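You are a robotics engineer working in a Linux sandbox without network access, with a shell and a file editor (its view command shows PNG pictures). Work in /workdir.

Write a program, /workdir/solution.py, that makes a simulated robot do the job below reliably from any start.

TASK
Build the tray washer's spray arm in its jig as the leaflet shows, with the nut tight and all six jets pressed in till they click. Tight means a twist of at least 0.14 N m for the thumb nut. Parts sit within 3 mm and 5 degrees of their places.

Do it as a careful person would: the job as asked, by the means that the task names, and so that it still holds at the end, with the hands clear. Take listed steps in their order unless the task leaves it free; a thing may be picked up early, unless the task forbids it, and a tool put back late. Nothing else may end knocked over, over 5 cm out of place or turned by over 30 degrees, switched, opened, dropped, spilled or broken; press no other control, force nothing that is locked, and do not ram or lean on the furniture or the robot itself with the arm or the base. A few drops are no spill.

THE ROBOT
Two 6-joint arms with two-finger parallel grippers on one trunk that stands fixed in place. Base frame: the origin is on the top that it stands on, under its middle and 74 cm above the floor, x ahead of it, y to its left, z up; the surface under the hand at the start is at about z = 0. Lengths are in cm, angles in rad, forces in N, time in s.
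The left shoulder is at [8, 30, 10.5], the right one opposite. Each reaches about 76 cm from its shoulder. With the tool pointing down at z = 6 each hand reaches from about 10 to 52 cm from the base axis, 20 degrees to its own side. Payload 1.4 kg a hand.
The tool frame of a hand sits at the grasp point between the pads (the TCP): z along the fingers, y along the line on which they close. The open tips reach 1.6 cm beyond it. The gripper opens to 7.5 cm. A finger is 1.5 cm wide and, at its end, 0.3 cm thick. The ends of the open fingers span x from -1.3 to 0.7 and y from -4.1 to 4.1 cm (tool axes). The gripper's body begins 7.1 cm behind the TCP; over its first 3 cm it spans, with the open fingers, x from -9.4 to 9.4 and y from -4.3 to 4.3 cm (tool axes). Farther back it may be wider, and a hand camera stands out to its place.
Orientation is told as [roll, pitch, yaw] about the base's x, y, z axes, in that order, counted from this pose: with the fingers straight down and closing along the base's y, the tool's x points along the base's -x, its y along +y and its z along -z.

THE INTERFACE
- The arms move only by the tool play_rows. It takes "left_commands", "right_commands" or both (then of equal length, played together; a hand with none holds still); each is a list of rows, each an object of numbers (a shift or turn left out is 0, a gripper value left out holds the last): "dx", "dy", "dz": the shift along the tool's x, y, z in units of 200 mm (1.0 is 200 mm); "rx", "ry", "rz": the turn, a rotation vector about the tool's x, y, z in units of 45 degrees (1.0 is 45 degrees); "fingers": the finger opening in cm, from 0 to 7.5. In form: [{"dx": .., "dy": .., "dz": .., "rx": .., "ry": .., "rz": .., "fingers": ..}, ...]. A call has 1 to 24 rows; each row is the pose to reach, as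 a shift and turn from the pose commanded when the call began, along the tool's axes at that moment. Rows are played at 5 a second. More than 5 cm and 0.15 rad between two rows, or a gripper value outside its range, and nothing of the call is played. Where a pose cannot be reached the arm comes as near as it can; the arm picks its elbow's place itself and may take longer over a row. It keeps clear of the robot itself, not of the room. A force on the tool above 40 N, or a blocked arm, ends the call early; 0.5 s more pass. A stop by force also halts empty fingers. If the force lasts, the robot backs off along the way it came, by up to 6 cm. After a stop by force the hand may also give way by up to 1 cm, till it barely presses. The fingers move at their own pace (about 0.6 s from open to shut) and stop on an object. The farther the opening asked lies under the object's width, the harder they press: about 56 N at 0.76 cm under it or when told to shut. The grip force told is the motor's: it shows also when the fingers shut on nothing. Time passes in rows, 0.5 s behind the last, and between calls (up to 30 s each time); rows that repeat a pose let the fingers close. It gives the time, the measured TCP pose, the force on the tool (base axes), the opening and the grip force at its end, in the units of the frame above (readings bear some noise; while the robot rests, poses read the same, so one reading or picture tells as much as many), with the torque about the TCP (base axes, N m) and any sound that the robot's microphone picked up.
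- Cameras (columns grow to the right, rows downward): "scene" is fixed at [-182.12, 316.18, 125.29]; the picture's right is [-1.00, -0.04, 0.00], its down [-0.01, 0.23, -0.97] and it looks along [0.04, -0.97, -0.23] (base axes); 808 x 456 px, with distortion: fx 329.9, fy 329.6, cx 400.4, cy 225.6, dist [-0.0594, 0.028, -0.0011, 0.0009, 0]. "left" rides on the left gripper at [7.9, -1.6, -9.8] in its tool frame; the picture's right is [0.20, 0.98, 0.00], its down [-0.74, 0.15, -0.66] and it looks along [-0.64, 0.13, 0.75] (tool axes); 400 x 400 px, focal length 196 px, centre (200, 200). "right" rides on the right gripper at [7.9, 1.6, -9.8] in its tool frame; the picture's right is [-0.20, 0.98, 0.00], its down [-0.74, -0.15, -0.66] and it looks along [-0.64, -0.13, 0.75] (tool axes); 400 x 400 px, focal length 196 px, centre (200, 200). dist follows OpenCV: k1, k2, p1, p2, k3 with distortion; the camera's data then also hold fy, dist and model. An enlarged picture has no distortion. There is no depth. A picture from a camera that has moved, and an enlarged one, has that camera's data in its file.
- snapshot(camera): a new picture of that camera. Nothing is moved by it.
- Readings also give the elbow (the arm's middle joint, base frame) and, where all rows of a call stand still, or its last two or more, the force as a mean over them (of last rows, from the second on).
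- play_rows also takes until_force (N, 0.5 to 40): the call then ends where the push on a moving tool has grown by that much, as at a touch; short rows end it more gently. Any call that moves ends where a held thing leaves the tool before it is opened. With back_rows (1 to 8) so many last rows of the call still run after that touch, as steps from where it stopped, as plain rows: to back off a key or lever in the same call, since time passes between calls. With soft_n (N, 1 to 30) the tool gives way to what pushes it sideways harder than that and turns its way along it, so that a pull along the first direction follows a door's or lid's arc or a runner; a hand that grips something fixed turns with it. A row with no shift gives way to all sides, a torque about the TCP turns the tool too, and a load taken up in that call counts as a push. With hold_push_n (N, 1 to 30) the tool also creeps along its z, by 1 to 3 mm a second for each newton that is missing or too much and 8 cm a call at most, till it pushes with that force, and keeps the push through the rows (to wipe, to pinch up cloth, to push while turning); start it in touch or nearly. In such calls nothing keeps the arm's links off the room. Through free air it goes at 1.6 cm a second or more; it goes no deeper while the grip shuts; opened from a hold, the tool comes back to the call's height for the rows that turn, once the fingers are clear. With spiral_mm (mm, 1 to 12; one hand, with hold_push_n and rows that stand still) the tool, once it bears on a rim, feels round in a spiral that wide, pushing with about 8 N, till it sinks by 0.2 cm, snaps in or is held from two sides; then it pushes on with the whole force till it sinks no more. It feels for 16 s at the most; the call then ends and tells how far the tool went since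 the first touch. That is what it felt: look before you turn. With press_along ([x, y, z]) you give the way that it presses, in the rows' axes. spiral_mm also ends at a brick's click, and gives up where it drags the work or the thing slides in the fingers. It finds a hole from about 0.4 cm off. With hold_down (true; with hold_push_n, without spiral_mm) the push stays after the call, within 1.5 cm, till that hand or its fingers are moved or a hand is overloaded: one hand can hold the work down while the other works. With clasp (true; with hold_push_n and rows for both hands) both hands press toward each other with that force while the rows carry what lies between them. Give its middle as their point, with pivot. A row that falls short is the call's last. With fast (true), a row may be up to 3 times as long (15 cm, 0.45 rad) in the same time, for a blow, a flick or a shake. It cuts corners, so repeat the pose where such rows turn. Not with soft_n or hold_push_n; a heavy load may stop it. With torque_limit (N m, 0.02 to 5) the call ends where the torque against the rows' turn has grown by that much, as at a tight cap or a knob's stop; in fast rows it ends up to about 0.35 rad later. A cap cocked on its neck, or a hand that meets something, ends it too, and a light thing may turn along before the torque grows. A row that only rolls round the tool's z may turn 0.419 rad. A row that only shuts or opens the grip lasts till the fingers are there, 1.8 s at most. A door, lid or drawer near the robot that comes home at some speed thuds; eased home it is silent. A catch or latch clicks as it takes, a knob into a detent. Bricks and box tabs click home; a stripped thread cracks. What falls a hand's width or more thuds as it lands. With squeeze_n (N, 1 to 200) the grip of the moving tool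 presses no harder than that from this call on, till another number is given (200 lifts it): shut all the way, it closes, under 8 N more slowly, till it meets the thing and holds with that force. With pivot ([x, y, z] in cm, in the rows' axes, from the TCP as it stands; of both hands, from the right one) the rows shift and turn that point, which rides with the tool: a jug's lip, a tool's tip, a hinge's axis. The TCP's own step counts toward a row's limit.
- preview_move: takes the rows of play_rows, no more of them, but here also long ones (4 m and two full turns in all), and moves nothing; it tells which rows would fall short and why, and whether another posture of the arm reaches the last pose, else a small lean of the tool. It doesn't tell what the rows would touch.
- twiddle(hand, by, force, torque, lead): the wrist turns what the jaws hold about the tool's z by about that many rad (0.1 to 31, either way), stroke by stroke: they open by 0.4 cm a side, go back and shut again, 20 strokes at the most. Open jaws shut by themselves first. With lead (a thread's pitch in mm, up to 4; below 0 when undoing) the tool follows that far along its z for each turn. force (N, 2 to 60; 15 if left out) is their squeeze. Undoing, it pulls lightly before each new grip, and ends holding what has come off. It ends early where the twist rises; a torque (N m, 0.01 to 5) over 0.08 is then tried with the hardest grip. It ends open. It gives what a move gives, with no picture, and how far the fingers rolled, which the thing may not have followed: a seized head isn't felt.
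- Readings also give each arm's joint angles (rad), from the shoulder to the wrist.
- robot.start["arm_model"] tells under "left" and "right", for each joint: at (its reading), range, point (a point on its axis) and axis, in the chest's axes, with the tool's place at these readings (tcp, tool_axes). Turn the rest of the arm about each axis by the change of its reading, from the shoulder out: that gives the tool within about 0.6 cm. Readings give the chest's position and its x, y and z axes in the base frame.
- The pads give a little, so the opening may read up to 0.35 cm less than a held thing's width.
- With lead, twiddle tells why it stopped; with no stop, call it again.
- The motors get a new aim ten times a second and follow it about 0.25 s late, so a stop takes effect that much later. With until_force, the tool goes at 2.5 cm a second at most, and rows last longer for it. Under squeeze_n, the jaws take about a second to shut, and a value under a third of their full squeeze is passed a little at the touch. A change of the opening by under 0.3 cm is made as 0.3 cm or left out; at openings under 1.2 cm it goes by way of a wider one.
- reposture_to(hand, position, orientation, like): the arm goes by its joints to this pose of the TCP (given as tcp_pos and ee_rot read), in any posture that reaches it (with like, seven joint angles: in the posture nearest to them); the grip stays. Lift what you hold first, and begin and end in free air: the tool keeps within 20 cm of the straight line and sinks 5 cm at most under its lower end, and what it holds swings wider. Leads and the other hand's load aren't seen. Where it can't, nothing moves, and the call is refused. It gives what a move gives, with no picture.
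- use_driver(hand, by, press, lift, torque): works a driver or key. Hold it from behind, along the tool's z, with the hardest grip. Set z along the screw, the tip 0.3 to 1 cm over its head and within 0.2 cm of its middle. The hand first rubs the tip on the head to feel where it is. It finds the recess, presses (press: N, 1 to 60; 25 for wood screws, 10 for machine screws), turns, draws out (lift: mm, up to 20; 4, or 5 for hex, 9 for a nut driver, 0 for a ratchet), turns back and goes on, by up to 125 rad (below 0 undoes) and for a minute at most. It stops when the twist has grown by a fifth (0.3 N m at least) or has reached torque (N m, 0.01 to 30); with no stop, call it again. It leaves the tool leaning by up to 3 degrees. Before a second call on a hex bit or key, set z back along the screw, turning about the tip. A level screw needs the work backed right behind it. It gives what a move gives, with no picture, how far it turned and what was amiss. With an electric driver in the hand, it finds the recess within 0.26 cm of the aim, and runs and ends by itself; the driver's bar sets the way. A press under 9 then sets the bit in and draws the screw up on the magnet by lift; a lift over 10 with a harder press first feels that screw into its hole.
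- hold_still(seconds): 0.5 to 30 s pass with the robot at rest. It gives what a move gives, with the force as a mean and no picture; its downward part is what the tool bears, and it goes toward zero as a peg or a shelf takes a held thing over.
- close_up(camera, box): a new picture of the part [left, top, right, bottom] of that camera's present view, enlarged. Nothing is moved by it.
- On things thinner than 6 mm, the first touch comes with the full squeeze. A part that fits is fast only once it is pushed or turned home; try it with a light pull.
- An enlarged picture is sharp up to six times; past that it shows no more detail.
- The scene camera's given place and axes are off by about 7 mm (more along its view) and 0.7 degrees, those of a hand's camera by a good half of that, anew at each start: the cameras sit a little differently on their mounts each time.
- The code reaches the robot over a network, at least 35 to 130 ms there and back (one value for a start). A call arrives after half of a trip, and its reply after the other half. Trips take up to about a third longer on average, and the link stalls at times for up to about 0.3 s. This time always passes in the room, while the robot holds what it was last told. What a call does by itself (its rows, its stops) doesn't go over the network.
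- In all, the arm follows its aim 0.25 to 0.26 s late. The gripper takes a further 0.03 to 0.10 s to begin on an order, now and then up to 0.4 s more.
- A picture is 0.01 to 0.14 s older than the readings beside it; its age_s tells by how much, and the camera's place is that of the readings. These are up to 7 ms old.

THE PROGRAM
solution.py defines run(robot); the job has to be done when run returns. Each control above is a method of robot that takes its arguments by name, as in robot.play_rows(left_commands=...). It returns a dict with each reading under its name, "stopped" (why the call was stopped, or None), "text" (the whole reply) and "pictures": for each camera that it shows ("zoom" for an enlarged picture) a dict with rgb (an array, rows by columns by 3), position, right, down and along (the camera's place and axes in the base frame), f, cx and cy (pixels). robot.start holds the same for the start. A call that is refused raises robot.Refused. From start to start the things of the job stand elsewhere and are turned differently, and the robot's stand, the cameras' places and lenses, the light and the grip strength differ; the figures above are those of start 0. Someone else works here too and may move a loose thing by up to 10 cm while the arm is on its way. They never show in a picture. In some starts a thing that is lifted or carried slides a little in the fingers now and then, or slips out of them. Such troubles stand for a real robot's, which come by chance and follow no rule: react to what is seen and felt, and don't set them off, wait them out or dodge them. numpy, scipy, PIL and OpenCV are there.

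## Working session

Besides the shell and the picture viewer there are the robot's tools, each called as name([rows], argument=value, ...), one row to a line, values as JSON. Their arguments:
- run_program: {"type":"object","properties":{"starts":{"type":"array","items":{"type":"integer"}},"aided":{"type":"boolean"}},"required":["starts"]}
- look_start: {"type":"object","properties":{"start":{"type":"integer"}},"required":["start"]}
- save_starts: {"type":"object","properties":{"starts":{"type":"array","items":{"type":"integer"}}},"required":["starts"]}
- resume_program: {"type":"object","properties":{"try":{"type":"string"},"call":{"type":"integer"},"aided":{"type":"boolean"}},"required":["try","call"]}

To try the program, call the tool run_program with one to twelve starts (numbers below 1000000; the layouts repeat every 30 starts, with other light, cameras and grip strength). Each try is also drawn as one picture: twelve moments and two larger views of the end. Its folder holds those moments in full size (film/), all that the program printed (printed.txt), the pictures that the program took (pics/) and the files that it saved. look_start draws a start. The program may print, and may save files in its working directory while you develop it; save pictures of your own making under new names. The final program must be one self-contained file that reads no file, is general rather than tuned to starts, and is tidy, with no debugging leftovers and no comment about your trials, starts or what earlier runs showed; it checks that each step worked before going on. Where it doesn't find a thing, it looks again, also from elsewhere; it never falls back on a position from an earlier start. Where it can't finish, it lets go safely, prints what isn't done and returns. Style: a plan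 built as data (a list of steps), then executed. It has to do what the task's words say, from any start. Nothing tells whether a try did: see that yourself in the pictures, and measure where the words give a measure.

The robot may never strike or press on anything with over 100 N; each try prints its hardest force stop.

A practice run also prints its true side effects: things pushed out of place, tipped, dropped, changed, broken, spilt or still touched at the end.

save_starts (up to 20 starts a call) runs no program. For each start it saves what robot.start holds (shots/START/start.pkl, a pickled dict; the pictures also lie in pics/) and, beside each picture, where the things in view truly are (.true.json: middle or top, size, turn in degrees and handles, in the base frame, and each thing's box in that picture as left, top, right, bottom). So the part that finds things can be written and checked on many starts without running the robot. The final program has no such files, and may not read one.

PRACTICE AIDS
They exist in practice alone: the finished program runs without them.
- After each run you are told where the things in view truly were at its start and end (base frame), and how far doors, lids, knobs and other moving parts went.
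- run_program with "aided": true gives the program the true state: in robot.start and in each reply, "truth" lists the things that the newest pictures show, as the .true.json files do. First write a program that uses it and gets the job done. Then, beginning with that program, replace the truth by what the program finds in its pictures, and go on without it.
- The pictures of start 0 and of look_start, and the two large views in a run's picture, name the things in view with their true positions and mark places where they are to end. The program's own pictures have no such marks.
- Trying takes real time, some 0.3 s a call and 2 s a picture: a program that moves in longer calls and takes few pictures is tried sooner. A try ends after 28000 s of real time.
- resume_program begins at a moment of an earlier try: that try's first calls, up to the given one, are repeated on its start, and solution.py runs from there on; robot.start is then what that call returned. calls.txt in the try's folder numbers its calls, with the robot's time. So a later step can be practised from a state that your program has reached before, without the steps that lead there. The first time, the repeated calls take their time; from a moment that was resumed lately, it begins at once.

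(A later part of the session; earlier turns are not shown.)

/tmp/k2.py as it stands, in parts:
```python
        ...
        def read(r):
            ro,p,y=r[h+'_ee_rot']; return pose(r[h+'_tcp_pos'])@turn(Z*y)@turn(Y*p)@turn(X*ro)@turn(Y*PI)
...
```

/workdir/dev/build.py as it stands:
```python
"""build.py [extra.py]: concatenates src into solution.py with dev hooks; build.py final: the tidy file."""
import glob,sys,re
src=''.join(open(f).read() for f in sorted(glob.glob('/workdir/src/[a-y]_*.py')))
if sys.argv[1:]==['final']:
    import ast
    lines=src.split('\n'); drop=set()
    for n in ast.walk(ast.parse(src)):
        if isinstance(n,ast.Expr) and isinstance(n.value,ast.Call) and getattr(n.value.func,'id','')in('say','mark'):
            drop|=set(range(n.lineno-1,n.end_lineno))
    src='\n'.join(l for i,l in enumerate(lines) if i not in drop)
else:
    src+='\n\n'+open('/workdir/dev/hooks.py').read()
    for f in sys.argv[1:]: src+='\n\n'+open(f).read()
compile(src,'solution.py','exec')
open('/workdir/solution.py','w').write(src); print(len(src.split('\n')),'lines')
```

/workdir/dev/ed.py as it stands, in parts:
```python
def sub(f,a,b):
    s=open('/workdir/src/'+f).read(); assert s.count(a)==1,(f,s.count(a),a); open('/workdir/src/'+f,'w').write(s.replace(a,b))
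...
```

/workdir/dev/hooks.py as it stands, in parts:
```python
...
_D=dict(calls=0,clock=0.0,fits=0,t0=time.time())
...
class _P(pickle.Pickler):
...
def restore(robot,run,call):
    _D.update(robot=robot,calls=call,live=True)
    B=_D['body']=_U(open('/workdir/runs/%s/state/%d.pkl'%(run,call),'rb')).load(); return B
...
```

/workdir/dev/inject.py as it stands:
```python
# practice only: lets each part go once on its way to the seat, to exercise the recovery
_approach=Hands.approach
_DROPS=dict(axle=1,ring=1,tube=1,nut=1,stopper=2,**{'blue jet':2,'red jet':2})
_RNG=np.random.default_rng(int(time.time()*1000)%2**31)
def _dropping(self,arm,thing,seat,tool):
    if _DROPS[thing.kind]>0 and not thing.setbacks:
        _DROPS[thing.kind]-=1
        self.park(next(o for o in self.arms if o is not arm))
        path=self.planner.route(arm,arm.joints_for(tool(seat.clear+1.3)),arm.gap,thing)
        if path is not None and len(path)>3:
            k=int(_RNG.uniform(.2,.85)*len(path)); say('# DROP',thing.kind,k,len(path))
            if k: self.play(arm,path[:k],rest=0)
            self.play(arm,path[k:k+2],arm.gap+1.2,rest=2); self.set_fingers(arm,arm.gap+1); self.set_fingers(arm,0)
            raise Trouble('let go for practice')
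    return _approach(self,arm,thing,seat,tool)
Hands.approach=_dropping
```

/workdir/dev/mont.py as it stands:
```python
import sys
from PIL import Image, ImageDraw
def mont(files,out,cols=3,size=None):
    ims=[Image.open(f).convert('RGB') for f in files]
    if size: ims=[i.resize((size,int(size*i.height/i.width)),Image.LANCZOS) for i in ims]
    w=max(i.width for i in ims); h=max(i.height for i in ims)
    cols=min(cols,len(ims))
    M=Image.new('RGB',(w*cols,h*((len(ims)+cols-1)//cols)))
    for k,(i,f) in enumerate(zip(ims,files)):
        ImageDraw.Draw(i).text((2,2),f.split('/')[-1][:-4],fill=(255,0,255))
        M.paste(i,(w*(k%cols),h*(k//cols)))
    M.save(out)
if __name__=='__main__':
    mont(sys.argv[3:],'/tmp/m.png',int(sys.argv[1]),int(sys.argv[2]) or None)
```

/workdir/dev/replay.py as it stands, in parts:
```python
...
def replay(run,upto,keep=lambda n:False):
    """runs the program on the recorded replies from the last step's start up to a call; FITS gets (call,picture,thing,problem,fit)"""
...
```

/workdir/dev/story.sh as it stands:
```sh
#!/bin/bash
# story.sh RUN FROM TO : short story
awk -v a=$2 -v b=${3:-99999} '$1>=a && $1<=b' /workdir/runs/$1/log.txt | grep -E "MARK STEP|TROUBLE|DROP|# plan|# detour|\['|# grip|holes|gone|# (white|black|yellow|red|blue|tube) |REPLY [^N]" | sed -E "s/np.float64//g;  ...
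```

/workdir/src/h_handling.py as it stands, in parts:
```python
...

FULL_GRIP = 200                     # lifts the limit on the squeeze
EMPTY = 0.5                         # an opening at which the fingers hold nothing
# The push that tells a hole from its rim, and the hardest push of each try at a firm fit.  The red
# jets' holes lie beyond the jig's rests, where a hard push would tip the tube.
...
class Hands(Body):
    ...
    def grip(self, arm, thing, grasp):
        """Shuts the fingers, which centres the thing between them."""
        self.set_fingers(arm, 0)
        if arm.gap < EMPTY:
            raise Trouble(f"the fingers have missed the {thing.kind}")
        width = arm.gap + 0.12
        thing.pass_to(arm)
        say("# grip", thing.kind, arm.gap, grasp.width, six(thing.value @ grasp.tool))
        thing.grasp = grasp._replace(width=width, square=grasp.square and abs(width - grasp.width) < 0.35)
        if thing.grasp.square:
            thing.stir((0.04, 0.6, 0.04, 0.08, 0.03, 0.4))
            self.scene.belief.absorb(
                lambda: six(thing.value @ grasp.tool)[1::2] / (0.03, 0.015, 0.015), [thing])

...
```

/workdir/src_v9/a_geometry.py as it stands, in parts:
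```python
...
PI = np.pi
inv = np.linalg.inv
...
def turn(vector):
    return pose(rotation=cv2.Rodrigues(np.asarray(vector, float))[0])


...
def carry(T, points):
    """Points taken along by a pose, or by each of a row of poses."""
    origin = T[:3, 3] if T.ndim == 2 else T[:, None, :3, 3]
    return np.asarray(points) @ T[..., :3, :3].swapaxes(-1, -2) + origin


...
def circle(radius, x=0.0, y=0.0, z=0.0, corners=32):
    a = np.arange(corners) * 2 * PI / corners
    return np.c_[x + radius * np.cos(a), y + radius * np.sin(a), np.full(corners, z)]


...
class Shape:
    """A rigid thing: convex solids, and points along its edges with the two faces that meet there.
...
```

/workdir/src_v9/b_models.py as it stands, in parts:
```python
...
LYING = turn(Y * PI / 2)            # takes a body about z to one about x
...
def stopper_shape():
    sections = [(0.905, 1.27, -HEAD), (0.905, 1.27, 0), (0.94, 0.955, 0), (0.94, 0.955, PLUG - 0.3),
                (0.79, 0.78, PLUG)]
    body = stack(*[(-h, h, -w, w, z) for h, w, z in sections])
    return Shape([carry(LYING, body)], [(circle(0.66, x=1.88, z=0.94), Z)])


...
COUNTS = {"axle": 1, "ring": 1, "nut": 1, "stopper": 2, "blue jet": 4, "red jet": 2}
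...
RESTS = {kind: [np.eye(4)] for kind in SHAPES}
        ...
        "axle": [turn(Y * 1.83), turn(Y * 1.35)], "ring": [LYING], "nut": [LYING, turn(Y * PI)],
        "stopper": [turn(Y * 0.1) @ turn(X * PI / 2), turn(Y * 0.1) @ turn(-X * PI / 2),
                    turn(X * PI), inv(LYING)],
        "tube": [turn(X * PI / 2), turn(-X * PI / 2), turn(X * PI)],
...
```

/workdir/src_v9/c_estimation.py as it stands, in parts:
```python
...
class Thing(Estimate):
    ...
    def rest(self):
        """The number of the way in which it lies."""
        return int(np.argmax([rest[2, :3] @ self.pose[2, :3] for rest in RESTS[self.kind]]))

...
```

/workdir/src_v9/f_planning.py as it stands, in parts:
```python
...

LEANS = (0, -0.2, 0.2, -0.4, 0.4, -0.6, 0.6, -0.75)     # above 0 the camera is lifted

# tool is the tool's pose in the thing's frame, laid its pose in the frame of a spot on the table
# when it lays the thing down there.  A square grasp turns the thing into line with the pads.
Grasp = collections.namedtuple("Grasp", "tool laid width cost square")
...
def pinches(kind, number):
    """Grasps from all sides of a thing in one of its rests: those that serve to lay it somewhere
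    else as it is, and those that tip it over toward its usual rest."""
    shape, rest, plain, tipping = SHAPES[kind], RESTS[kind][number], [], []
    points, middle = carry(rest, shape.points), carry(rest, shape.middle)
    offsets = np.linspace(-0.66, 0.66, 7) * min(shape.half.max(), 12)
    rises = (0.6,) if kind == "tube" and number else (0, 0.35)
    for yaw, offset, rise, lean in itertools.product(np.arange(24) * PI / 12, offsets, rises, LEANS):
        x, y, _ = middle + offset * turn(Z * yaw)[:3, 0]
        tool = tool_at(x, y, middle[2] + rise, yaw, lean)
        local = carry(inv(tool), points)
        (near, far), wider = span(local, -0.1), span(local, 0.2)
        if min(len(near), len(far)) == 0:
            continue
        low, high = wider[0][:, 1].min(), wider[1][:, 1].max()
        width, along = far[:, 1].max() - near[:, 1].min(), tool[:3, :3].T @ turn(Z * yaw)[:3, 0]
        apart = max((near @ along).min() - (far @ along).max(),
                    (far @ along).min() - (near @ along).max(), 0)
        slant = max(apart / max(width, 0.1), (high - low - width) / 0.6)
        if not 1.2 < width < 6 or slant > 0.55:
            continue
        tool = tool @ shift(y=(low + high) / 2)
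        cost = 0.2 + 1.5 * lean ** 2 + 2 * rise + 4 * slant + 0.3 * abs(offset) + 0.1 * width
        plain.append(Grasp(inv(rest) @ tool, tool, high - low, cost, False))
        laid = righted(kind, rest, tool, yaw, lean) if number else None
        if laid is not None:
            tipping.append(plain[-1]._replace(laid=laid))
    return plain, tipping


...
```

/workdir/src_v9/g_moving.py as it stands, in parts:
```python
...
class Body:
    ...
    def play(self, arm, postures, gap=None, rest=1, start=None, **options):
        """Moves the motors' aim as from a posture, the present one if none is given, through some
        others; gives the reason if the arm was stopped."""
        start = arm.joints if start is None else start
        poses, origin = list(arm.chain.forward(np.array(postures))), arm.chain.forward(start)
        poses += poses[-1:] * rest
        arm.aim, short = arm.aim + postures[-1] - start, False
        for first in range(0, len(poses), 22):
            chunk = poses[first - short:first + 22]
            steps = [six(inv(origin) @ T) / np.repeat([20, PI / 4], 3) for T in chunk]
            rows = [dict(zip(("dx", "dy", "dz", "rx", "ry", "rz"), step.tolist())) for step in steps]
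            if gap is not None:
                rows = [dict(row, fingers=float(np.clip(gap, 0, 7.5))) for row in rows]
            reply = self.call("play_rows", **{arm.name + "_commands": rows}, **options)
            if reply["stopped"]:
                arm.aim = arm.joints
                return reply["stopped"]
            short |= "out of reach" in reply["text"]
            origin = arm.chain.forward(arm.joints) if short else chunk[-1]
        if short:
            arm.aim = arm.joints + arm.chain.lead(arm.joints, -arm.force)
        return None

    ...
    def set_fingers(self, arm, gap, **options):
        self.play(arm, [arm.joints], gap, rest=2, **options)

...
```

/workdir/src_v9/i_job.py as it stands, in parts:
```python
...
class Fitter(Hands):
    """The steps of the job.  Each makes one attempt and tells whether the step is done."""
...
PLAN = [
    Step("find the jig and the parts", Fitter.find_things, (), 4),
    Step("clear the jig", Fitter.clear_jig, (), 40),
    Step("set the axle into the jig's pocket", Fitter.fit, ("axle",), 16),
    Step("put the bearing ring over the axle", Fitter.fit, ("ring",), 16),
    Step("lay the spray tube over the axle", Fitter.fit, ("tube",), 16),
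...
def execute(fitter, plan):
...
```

View /tmp/m.png

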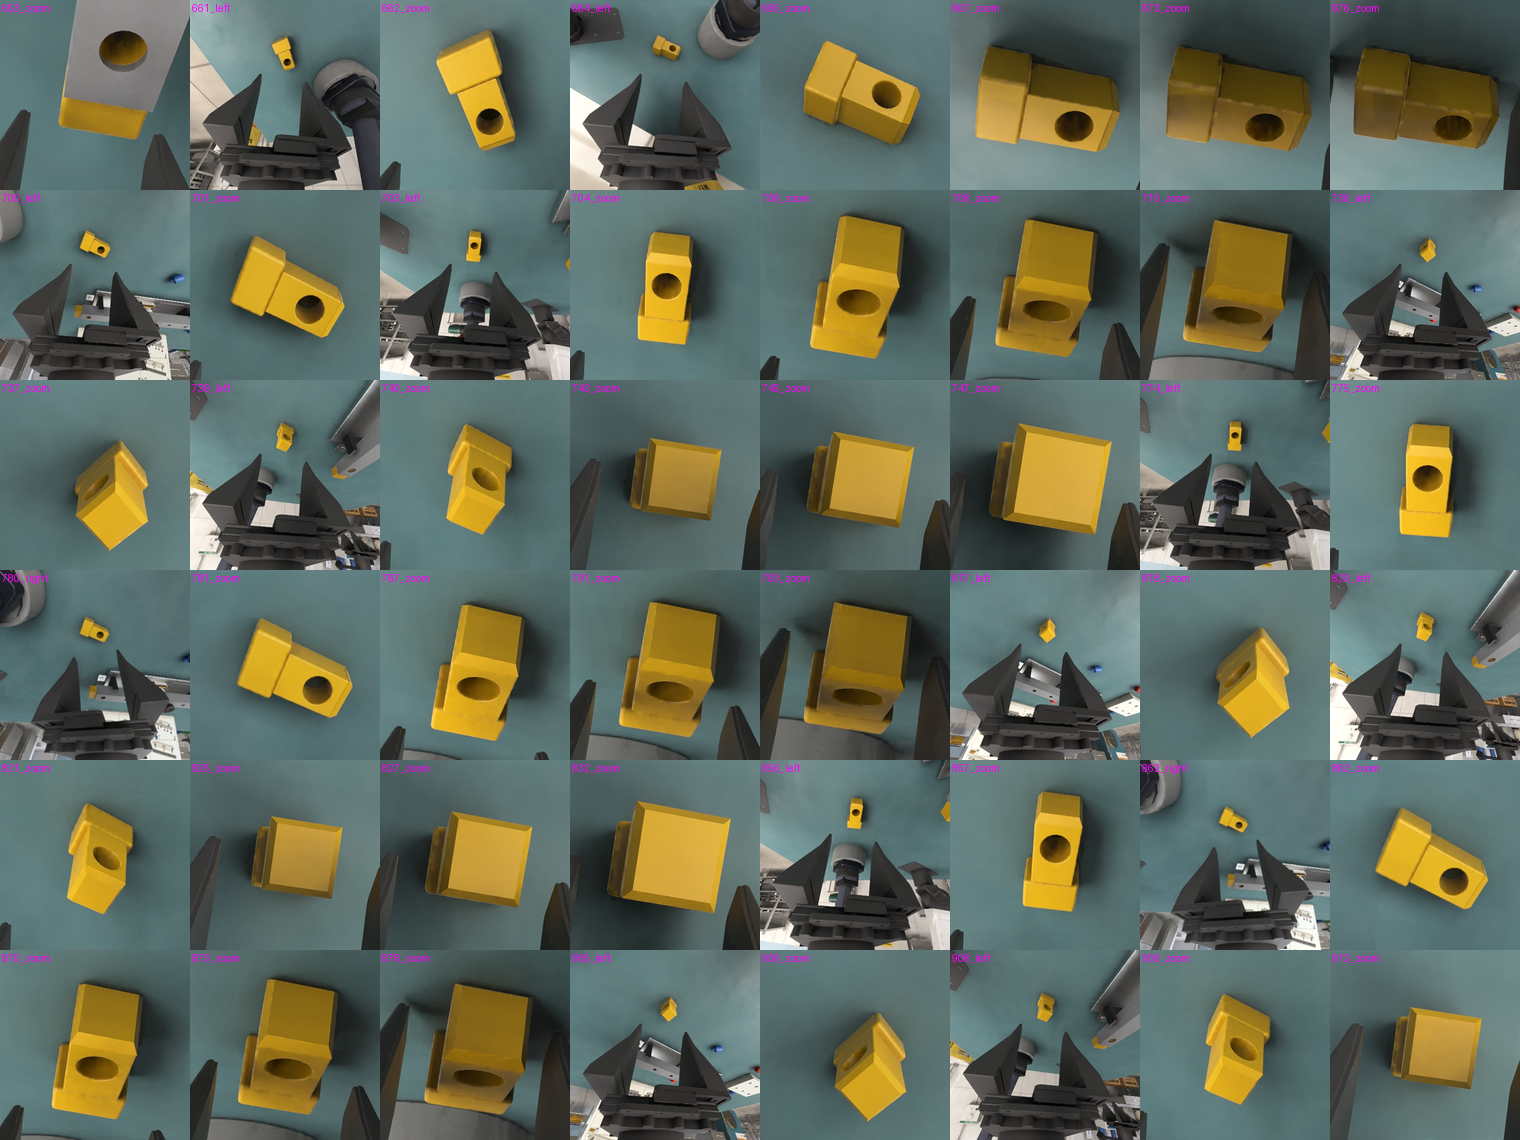

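```bash
cd /workdir && python - <<'E'
exec(open('dev/ed.py').read())
sub('b_models.py','''    return Shape([carry(LYING, body)], [(circle(0.66, x=1.88, z=0.94), Z)])''',
'''    return Shape([carry(LYING, body)], [(circle(0.66, x=1.88, z=up * 0.94), up * Z) for up in (1, -1)])''')
sub('b_models.py','''        "stopper": [turn(Y * 0.1) @ turn(X * PI / 2), turn(Y * 0.1) @ turn(-X * PI / 2),
                    turn(X * PI), inv(LYING)],''','''        "stopper": [turn(Y * 0.1) @ turn(X * PI / 2), inv(LYING)],''')
sub('f_planning.py','''LEANS = (0, -0.2, 0.2, -0.4, 0.4, -0.6, 0.6, -0.75)     # above 0 the camera is lifted
''','''LEANS = (0, -0.2, 0.2, -0.4, 0.4, -0.6, 0.6, -0.75)     # above 0 the camera is lifted
OUTSTRETCHED = -0.85                            # a lean for what is otherwise out of reach
''')
sub('f_planning.py','''    for yaw, offset, rise, lean in itertools.product(np.arange(24) * PI / 12, offsets, rises, LEANS):
''','''    for yaw, offset, rise, lean in itertools.product(np.arange(24) * PI / 12, offsets, rises,
                                                     (*LEANS, OUTSTRETCHED)):
''')
sub('f_planning.py','''        plain.append(Grasp(inv(rest) @ tool, tool, high - low, cost, False))
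''','''        cost += 3 * (lean == OUTSTRETCHED)
        plain.append(Grasp(inv(rest) @ tool, tool, high - low, cost, False))
''')
sub('g_moving.py','''        arm.aim, short = arm.aim + postures[-1] - start, False
        for first in range(0, len(poses), 22):
            chunk = poses[first - short:first + 22]
''','''        arm.aim, short = arm.aim + postures[-1] - start, False
        for first in range(0, len(poses), 22):
            chunk = poses[first - short:first + 22]
''')
E
grep -n "def rest" -B2 -A10 src/c_estimation.py; awk '$1>=225 && $1<=330' runs/047_start93/log.txt | grep -v -E "REPLY N|fit (jig|holder|leaflet|nut)|route" | sed -E "s/np.float64//g; s/ +/ /g" | cut -c1-120 | head -60
```

```text
186-
187-    @property
188:    def rest(self):
189-        """The number of the way in which it lies."""
190-        return int(np.argmax([rest[2, :3] @ self.pose[2, :3] for rest in RESTS[self.kind]]))
191-
192-    @property
193-    def corners(self):
194-        return carry(self.pose, self.shape.corners)
195-
196-
197-def camera_pose(data):
198-    return pose(data["position"], squared(np.array([data[k] for k in ("right", "down", "along")]).T))
227 fit tube q 0.68 ev 325/468 strain 18.4 [ 0.12 -0.02 0.11 0.1 -0.33 -0.84]
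227 fit tube q 0.68 ev 335/468 strain 2.7 [ 0.37 0.32 0.4 4.14 -4.64 0.58]
227 # miss 0.39
230 fit tube q 0.68 ev 305/440 strain 1.3 [ 0.05 0.02 0.06 0.19 -0.56 -0.17]
230 # miss 0.09
233 fit tube q 0.71 ev 317/442 strain 0.9 [ 0.02 0.02 0.03 -0.05 -0.22 -0.21]
233 # miss 0.18
236 fit tube q 0.71 ev 320/443 strain 0.2 [ 0.01 0. 0.02 -0.13 -0.13 -0.09]
236 # miss 0.17
238 MARK aimed clock 268 real 511 cpu 35
239 # touch left 4.59 lag 0.27 [ 0.07 0.07 0. -0.01 0. -0. ] [ 2.5 -0.3 5.5]
239 # hop [-0.12 0.19 -0. ]
243 # touch left 4.73 lag 0.31 [-0.1 -0.07 -0.01 0. -0.01 -0. ] [ 0.9 -2. 1.1]
244 # touch left 4.70 lag 0.57 [-0.06 -0.06 -0. -0.01 -0. -0. ] [ 0.8 -0.6 2.2]
245 # touch left 4.67 lag 0.84 [-0.03 -0.03 -0. -0.01 0. -0. ] [-0.4 -0.6 3.9]
246 # touch left 4.65 lag 1.12 [ 0.05 -0.01 0. -0. 0.01 -0. ] [-1.5 1.4 2.6]
247 # touch left 4.62 lag 1.39 [ 0.03 0.01 0. -0. 0. 0. ] [-0.7 0.1 4.4]
248 # touch left 4.61 lag 1.68 [ 0.04 0.01 0. -0. 0.01 -0. ] [-0.4 -1.8 6.3]
249 # hop [ 0.1 0.19 -0. ]
253 # touch left 4.78 lag 0.03 [ 0.11 0.11 0. -0. 0. 0. ] [ 0.5 -0.3 -1.1]
254 # touch left 4.42 lag 0.00 [ 0.14 -0.01 0.01 0. 0.01 0. ] [-1.3 1.7 -2.2]
255 # touch left 4.28 lag 0.16 [ 0.1 0.04 0.01 -0. 0.01 -0. ] [ 4.9 -2. 0.1]
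256 # touch left 4.05 lag 0.22 [ 0.07 -0.03 0.01 0. 0. -0. ] [ 0.2 0.7 -0.9]
257 # touch left 3.89 lag 0.36 [ 0.04 0.03 0. 0. 0.01 -0. ] [ 1.2 0.5 -0.4]
258 # touch left 3.50 lag 0.27 [-0.04 0.07 -0. -0. -0. 0.01] [-0.2 -0.4 0.1]
259 # touch left 3.36 lag 0.44 [-0.01 0.17 -0.01 -0.01 -0. 0. ] [ 0.3 -0.2 0.1]
260 # touch left 3.22 lag 0.59 [-0.03 0.24 -0.01 -0.01 -0. 0. ] [ 1.1 -0.7 2.6]
261 # touch left 3.20 lag 0.88 [ 0. 0.22 -0. -0.01 -0. -0. ] [ 1.5 -1.4 1.9]
262 # touch left 3.16 lag 1.14 [ 0.07 0.12 0. -0.01 0. -0. ] [-1.2 2. 2.6]
263 # touch left 3.15 lag 1.43 [-0.02 0.19 -0.01 -0.01 0. -0. ] [-2.7 2.4 3.9]
264 # touch left 3.12 lag 1.70 [ 0. 0.17 -0. -0.01 0. 0. ] [ 0.2 -0.6 5.4]
265 # hop [0.22 0.01 0. ]
269 # touch left 3.50 lag 0.27 [ 0.04 0.01 0. 0. 0. -0. ] [ 0.1 -0.1 -0.8]
270 # touch left 3.25 lag 0.32 [ 0.01 0.07 -0. -0. 0. 0. ] [ 1.2 -1. 1.2]
271 # touch left 3.22 lag 0.58 [ 0.01 0.06 -0. -0. 0. 0. ] [ 1.3 -0.7 0.8]
272 # touch left 3.22 lag 0.88 [ 0.01 0.06 -0. -0.01 0. 0. ] [ 2.7 -1.2 4.3]
273 # touch left 3.21 lag 1.17 [ 0.04 0.05 0. -0.01 0. 0. ] [-0.7 1.6 2.9]
274 # touch left 3.18 lag 1.44 [ 0.01 0.06 -0. -0.01 0. -0. ] [-1.2 1.7 3.6]
275 # touch left 3.16 lag 1.72 [ 0.04 0.05 0. -0.01 0. -0. ] [-1.7 1.7 4.8]
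276 # hop [ 0.12 -0.19 0. ]
280 # touch left 3.60 lag 0.26 [-0.02 0.05 -0. -0. -0. -0. ] [ 0.8 0.6 -1. ]
281 # touch left 3.37 lag 0.33 [-0.01 0.01 -0. -0. -0. -0. ] [0.8 1.3 0.2]
282 # touch left 3.23 lag 0.50 [ 0.15 -0. 0.01 -0. 0.01 0. ] [-0.2 1.9 1.5]
283 # touch left 3.22 lag 0.78 [ 0.13 0.01 0.01 -0. 0.01 0. ] [0.7 0.4 2.1]
284 # touch left 3.19 lag 1.05 [ 0.13 0.01 0.01 -0. 0.01 -0. ] [ 1.1 -0.8 2.8]
285 # touch left 3.15 lag 1.31 [ 0.09 0.02 0.01 -0. 0.01 -0. ] [-0.2 1.7 3.1]
286 # touch left 3.13 lag 1.59 [ 0.09 0.02 0.01 -0.01 0.01 -0. ] [-1.7 2.2 5.4]
288 # hop [-0.1 -0.19 0. ]
292 # touch left 3.54 lag 0.30 [-0.02 0.04 -0. -0. -0. 0. ] [ 1.7 -2. -0.7]
293 # touch left 3.41 lag 0.46 [ 0.12 0.1 0.01 -0.01 0. -0. ] [ 4.2 -2. -0.2]
294 # touch left 3.28 lag 0.64 [ 0.19 0.02 0.01 -0. 0.01 -0. ] [-2.3 3. -1.2]
295 # touch left 3.28 lag 0.93 [ 0.16 0.07 0.01 -0.01 0.01 -0. ] [2.3 1.6 2.5]
296 # touch left 3.20 lag 1.15 [ 0.15 0.07 0.01 -0.01 0.01 0. ] [1.5 2.1 1.5]
297 # touch left 3.18 lag 1.43 [ 0.15 0.08 0.01 -0.01 0.01 0. ] [0. 0.6 3.2]
298 # touch left 3.16 lag 1.72 [ 0.12 0.08 0.01 -0.01 0.01 0. ] [1.3 2.7 3.1]
299 # hop [-0.22 -0.01 -0. ]
303 # touch left 3.67 lag 0.23 [ 0.06 0.08 0. -0.01 0. -0. ] [ 2.5 -1.3 -0.7]
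304 # touch left 3.57 lag 0.43 [ 0. 0.05 -0. -0.01 0. -0. ] [ 3.3 -0.5 0.4]
305 # touch left 3.46 lag 0.61 [ 0.02 0.03 0. -0.01 0. 0. ] [-0.2 1.4 0.1]
306 # touch left 3.31 lag 0.77 [ 0.07 0.1 0. -0. 0. 0.01] [0.6 0.1 1.7]
```

```bash
cd /workdir && cat dev/dumpat.py; python dev/build.py >/dev/null; python dev/dumpat.py 047_start93 1076 2>&1 | tail -3; ls runs/047_start93/state | tr '\n' ' '
```

```text
# dumpat.py RUN KIND CALL: state just before the recovery from a practice drop
import os,sys
exec(open('/workdir/dev/replay.py').read())
say=lambda *a: 0
exec(open('/workdir/dev/inject.py').read().replace("k=int(_RNG.uniform(.2,.85)*len(path))","k=K"))
run,kind,upto=sys.argv[1],sys.argv[2],int(sys.argv[3])
K=int([l for l in open('/workdir/runs/%s/log.txt'%run) if 'DROP '+kind in l][0].split()[4])
def rec(B):
    _D['robot']=B.robot
    for a in B.arms: a.view.levels={}
    with open('/workdir/runs/%s/state/%d.pkl'%(run,B.robot.n),'wb') as f: _P(f).dump(B)
    print('dumped',B.robot.n); raise Halt
Fitter.recover=rec
replay(run,upto)
    run,kind,upto=sys.argv[1],sys.argv[2],int(sys.argv[3])
                                              ~~~~~~~~^^^
IndexError: list index out of range
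0.pkl 1031.pkl 1050.pkl 126.pkl 139.pkl 181.pkl 202.pkl 238.pkl 327.pkl 449.pkl 483.pkl 493.pkl 56.pkl 606.pkl 678.pkl 704.pkl 781.pkl 807.pkl 836.pkl 855.pkl 92.pkl 933.pkl 951.pkl 
```

```bash
cd /workdir && cat > dev/dumpplan.py <<'E'
# dumpplan.py RUN CALL: state at the first Fitter.take at or after a call
import sys
exec(open('/workdir/dev/replay.py').read())
run,upto=sys.argv[1],int(sys.argv[2]); _take=Fitter.take
def take(B,thing,seats):
    if B.robot.n<upto: return _take(B,thing,seats)
    _D['robot']=B.robot
    for a in B.arms: a.view.levels={}
    with open('/workdir/runs/%s/state/%d.pkl'%(run,B.robot.n),'wb') as f: _P(f).dump(B)
    print('dumped',B.robot.n); raise Halt
Fitter.take=take
replay(run,upto)
E
python dev/dumpplan.py 047_start93 1076 | tail -2; cat > /tmp/x.py <<'E'
def run(robot):
    B=restore(robot,'047_start93',1076); execute(B,PLAN[12:13])
E
python dev/build.py /tmp/x.py
```

```text
dumped 1076
2620 lines
```

resume_program(try="047_start93", call=1076, aided=true)

```text
start 93: the program ran to its end; ended at 1337 s after 25 calls; force stops 0; side effects: none; picture: runs/051_start93/film.png
truly, at the start (base frame, cm): spray tube middle [20.4, 23.7, 1.3], turned -149.0 degrees; end stopper middle [72.1, 27.6, 1.0], turned 78.0 degrees; blue jet middle [40.4, 42.7, 1.0], turned 30.0 degrees; blue jet middle [61.5, 33.4, 1.0], turned -97.0 degrees; blue jet middle [43.5, 20.6, 2.2], turned -99.0 degrees; blue jet middle [66.7, 23.4, 1.0], turned -4.0 degrees; red jet middle [42.9, 36.9, 1.1], turned 63.0 degrees; jet holder middle [54.8, 37.1, 1.2], turned -135.0 degrees; leaflet middle [60.1, -7.4, 13.3], turned -135.0 degrees
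truly, at the end (base frame, cm): spray tube middle [36.4, 11.6, 5.1], turned 45.0 degrees; blue jet middle [79.0, 27.0, 1.0], turned 28.0 degrees; jet holder middle [54.8, 37.1, 1.2], turned -135.0 degrees
Stopped, as no hand can take the blue jet. Not done: press a blue jet in
```

```bash
cd /workdir && bash dev/story.sh 051_start93 1076 | head -20; grep -E "at grasp" runs/051_start93/log.txt; awk '$1>=1077 && $1<=1095' runs/051_start93/replies.txt | grep -o -E "^[0-9]+|left_force: \[[^]]*\]|left_tcp_pos: \[[^]]*\]" | tr '\n' ' ' | sed 's/left_//g'
```

```text
1076 MARK STEP 0 press a blue jet in
1076 plan blue jet 0 [73.26 21.11 0.96] home 0.75 direct inf
1076 detour 8.62 ('left', ([35.6, 26.4]), (5.38), (2.46))
1084 T 'the fingers have missed the blue jet')
1090 ['blue jet2 0.00 344']
1090 T 'the blue jet is not where it seemed to be')
1092 ['blue jet0 0.80 135', 'blue jet0 0.68 90', 'blue jet2 0.59 59', 'blue jet2 0.57 14']
1092 blue [78.8 27.6 1. ] 1.0 blue jet 0.80
1096 ['blue jet0 0.94 119', 'blue jet0 0.60 75', 'blue jet0 0.27 315', 'blue jet2 0.24 330']
1100 ['blue jet0 0.91 119', 'blue jet0 0.75 75', 'blue jet0 0.51 300', 'blue jet2 0.46 29']
1100 plan blue jet 0 [78.92 27.03 0.96] home 0.75 direct inf
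1100 detour inf None
1100 T 'no hand can take the blue jet')
1100 plan blue jet 0 [78.92 27.03 0.96] home 0.75 direct inf
1100 detour inf None
1100 T 'no hand can take the blue jet')
1100 plan blue jet 0 [78.92 27.03 0.96] home 0.75 direct inf
1100 detour inf None
1100 T 'no hand can take the blue jet')
1100 plan blue jet 0 [78.92 27.03 0.96] home 0.75 direct inf
1083 # at grasp [-0.06  0.05  0.05  0.   -0.   -0.  ]
1077 tcp_pos: [71.89, 20.47, 6.15] force: [-11.1, 1.7, 0.7] 1078 1079 tcp_pos: [72.18, 21.07, 6.32] force: [1.7, -0.8, 0.3] 1080 tcp_pos: [72.14, 20.78, 4.51] force: [3.4, -0.2, 0.4] 1081 1082 tcp_pos: [72.07, 20.64, 2.86] force: [4.2, -0.5, 0.5] 1083 1084 tcp_pos: [72.09, 20.66, 3.36] force: [-1.7, -0.2, -0.1] 1085 tcp_pos: [72.1, 20.67, 3.36] force: [0.4, -0.1, 0.5] 1086 tcp_pos: [71.89, 20.58, 6.19] force: [-3.6, 1.6, -0.7] 1087 tcp_pos: [69.01, 22.16, 7.04] force: [4.1, -0.8, 0.5] 1088 tcp_pos: [69.11, 22.79, 7.13] force: [1.1, -0.3, 0.4] 1089 1090 1091 tcp_pos: [68.74, 26.44, 13.24] force: [7.1, -1.0, 1.0] 1092 1093 tcp_pos: [72.77, 26.75, 10.02] force: [6.3, -0.1, 0.6] 1094 tcp_pos: [72.91, 26.43, 9.43] force: [-0.8, 1.3, 0.5] 1095 
```

```bash
cd /workdir && ls runs/051_start93/pics | grep png | head -8 | tr '\n' ' '; python dev/mont.py 3 480 $(ls runs/051_start93/pics/*.png | grep -v 000_ | head -3); tail -n +1 runs/051_start93/truth.txt | python -c "
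import sys,ast
for l in sys.stdin:
    n,r=l.split(' ',1); print(n,[t[1:] for t in ast.literal_eval(r) if 'blue' in t[0] and t[1][0]>60])" | head
```

```text
1137_zoom.png 1139_zoom.png 1142_zoom.png 1144_zoom.png 1150_left.png 1151_zoom.png 1154_left.png 1157_left.png 1077 [[[73.3, 21.1, 1.0], 41.0, 90, [-0.3, 2.3]]]
1078 [[[73.3, 21.1, 1.0], 41.0, 90, [-0.3, 2.3]]]
1079 [[[73.3, 21.1, 1.0], 41.0, 90, [-0.3, 2.3]]]
1080 [[[73.3, 21.1, 1.0], 41.0, 90, [-0.3, 2.3]]]
1081 [[[73.3, 21.1, 1.0], 41.0, 90, [-0.3, 2.3]]]
1082 [[[73.3, 21.1, 1.0], 41.0, 90, [-0.3, 2.3]]]
1083 [[[73.3, 21.1, 1.0], 41.0, 90, [-0.3, 2.3]]]
1084 [[[79.0, 27.0, 1.0], 28.0, 90, [-0.1, 2.1]]]
1085 [[[79.0, 27.0, 1.0], 28.0, 90, [-0.1, 2.1]]]
1086 [[[79.0, 27.0, 1.0], 28.0, 90, [-0.1, 2.1]]]
```

View /tmp/m.png

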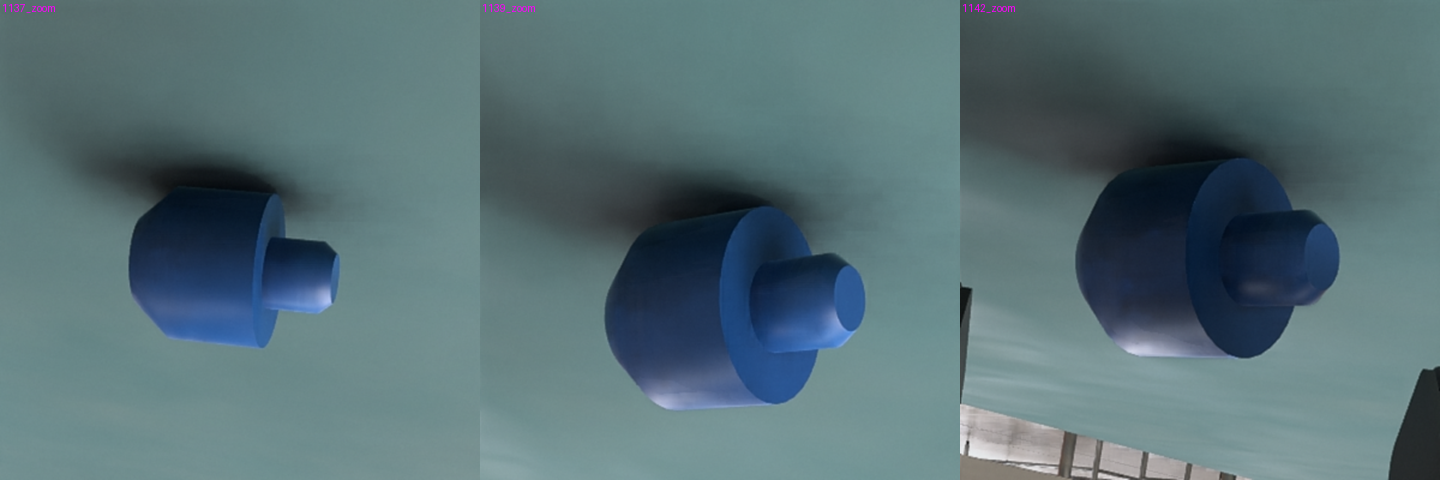

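```bash
cd /workdir && python - <<'E'
exec(open('dev/ed.py').read())
sub('h_handling.py','''        """Shuts the fingers, which centres the thing between them."""
        self.set_fingers(arm, 0)
''','''        """Shuts the fingers, which centres the thing between them; gently, where it may shoot out."""
        if not grasp.square:
            self.set_fingers(arm, 0, squeeze_n=GENTLE_GRIP)
        self.set_fingers(arm, 0, squeeze_n=FULL_GRIP)
''')
sub('h_handling.py','''FULL_GRIP = 200                     # lifts the limit on the squeeze
''','''FULL_GRIP = 200                     # lifts the limit on the squeeze
GENTLE_GRIP = 6
''')
E
python dev/build.py /tmp/x.py
```

```text
2623 lines
```

resume_program(try="047_start93", call=1076, aided=true)

```text
start 93: the program ran to its end; ended at 1424 s after 102 calls; force stops 0; side effects: none; picture: runs/052_start93/film.png
truly, at the start (base frame, cm): spray tube middle [20.4, 23.7, 1.3], turned -149.0 degrees; end stopper middle [72.1, 27.6, 1.0], turned 78.0 degrees; blue jet middle [40.4, 42.7, 1.0], turned 30.0 degrees; blue jet middle [61.5, 33.4, 1.0], turned -97.0 degrees; blue jet middle [43.5, 20.6, 2.2], turned -99.0 degrees; blue jet middle [66.7, 23.4, 1.0], turned -4.0 degrees; red jet middle [42.9, 36.9, 1.1], turned 63.0 degrees; jet holder middle [54.8, 37.1, 1.2], turned -135.0 degrees; leaflet middle [60.1, -7.4, 13.3], turned -135.0 degrees
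truly, at the end (base frame, cm): brass axle middle [36.4, 11.6, 4.6], turned -135.0 degrees; bearing ring middle [36.4, 11.7, 3.2], turned -15.0 degrees; spray tube middle [36.5, 11.6, 5.1], turned 45.0 degrees; end stopper middle [48.7, 23.8, 5.1], turned 45.0 degrees; end stopper middle [24.3, -0.5, 5.1], turned -134.0 degrees; thumb nut middle [36.4, 11.6, 7.3], turned -45.0 degrees; blue jet middle [40.4, 15.5, 6.9], turned 164.0 degrees; blue jet middle [29.1, 4.2, 6.9], turned 109.0 degrees; blue jet middle [43.9, 19.1, 6.9], turned 46.0 degrees; blue jet middle [32.6, 7.8, 6.9], turned 56.0 degrees; red jet middle [42.9, 36.9, 1.1], turned 63.0 degrees; red jet middle [44.0, 6.8, 1.1], turned -154.0 degrees; leaflet middle [60.1, -7.4, 13.3], turned -135.0 degrees; jet holder middle [54.8, 37.1, 1.2], turned -135.0 degrees
The spray arm is built.
```

```bash
cd /workdir && bash dev/story.sh 052_start93 1076 | head -14; awk '$1>=1083 && $1<=1088' runs/052_start93/replies.txt | grep -o -E "^[0-9]+|clock: [0-9.]*|left_finger_[a-z]*: [0-9.]*|left_tcp_pos: \[[^]]*\]" | tr '\n' ' ' | sed 's/left_//g'
```

```text
1076 MARK STEP 0 press a blue jet in
1076 plan blue jet 0 [73.26 21.11 0.96] home 0.75 direct inf
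1076 detour 8.62 ('left', ([35.6, 26.4]), (5.38), (2.46))
1092 grip blue jet 2.14 2.46 [0.12 -0.03 -0.02 -0. 0. -0. ]
1118 ['blue jet0 0.91 255', 'blue jet0 0.47 75', 'blue jet2 0.35 255', 'blue jet1 0.31 0']
1121 ['blue jet0 0.93 255', 'blue jet2 0.52 270', 'blue jet2 0.31 59', 'blue jet2 0.31 315']
1121 plan blue jet 0 [35.67 26.33 0.96] home 0.75 direct 0.79
1138 grip blue jet 1.76 1.91 [-0.11 -0.01 -0.09 0. 0. -0. ]
1173 REPLY None ['heard: snap']
1083 clock: 1311.7 tcp_pos: [72.0, 20.79, 6.03] finger_gap: 4.45 finger_force: 0.1 1084 clock: 1312.8 tcp_pos: [72.19, 20.89, 6.98] finger_gap: 4.45 finger_force: 0.0 1085 clock: 1314.6 tcp_pos: [72.01, 20.72, 4.51] finger_gap: 4.45 finger_force: 0.0 1086 1087 clock: 1316.2 tcp_pos: [72.09, 20.69, 2.73] finger_gap: 4.45 finger_force: 0.1 1088 clock: 1317.2 tcp_pos: [72.09, 20.69, 3.17] finger_gap: 4.45 finger_force: 0.0 
```

```bash
cd /workdir && python - <<'E'
exec(open('dev/ed.py').read())
f='f_planning.py'
sub(f,'''    rises = (0.6,) if kind == "tube" and number else (0, 0.35)
''','''    rises = (0.6,) if kind == "tube" and number else (0, 0.35)
    cornered = kind == "stopper" or abs(rest[2, 2]) < 0.99
''')
sub(f,'''        cost = 0.2 + 1.5 * lean ** 2 + 2 * rise + 4 * slant + 0.3 * abs(offset) + 0.1 * width
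        cost += 3 * (lean == OUTSTRETCHED)
''','''        slant = max(slant, 0.6 * cornered * abs(np.sin(2 * yaw)))
        cost = 0.2 + 1.5 * lean ** 2 + 2 * rise + 4 * slant + 0.3 * abs(offset) + 0.1 * width
        cost += 3 * (lean == OUTSTRETCHED)
''')
E
python dev/build.py; cp -r src src_v10; python - <<'E'
exec(open('/workdir/dev/lib2.py').read())
import time
for k in COUNTS:
    for n in range(len(RESTS[k])):
        t=time.time(); a,b=pinches(k,n); print(k,n,len(a),len(b),'%.2f'%min(g.cost for g in a),'%.1fs'%(time.time()-t),end=' | ')
E
```

```text
2621 lines
axle 0 2064 0 0.36 0.4s | axle 1 1133 119 0.36 0.6s | axle 2 1049 50 0.36 0.5s | ring 0 3024 0 0.54 0.4s | ring 1 1950 554 0.32 0.6s | nut 0 3024 0 0.50 0.4s | nut 1 2658 280 0.36 0.7s | nut 2 3024 1008 0.50 0.8s | stopper 0 2026 0 0.45 0.4s | stopper 1 1770 108 0.39 0.6s | stopper 2 2358 87 0.39 0.6s | blue jet 0 2852 0 0.39 0.4s | blue jet 1 3024 1526 0.39 0.8s | blue jet 2 2924 1258 0.39 0.8s | red jet 0 2444 0 0.42 0.4s | red jet 1 2520 1212 0.42 0.8s | red jet 2 2497 1074 0.42 0.8s | 
```

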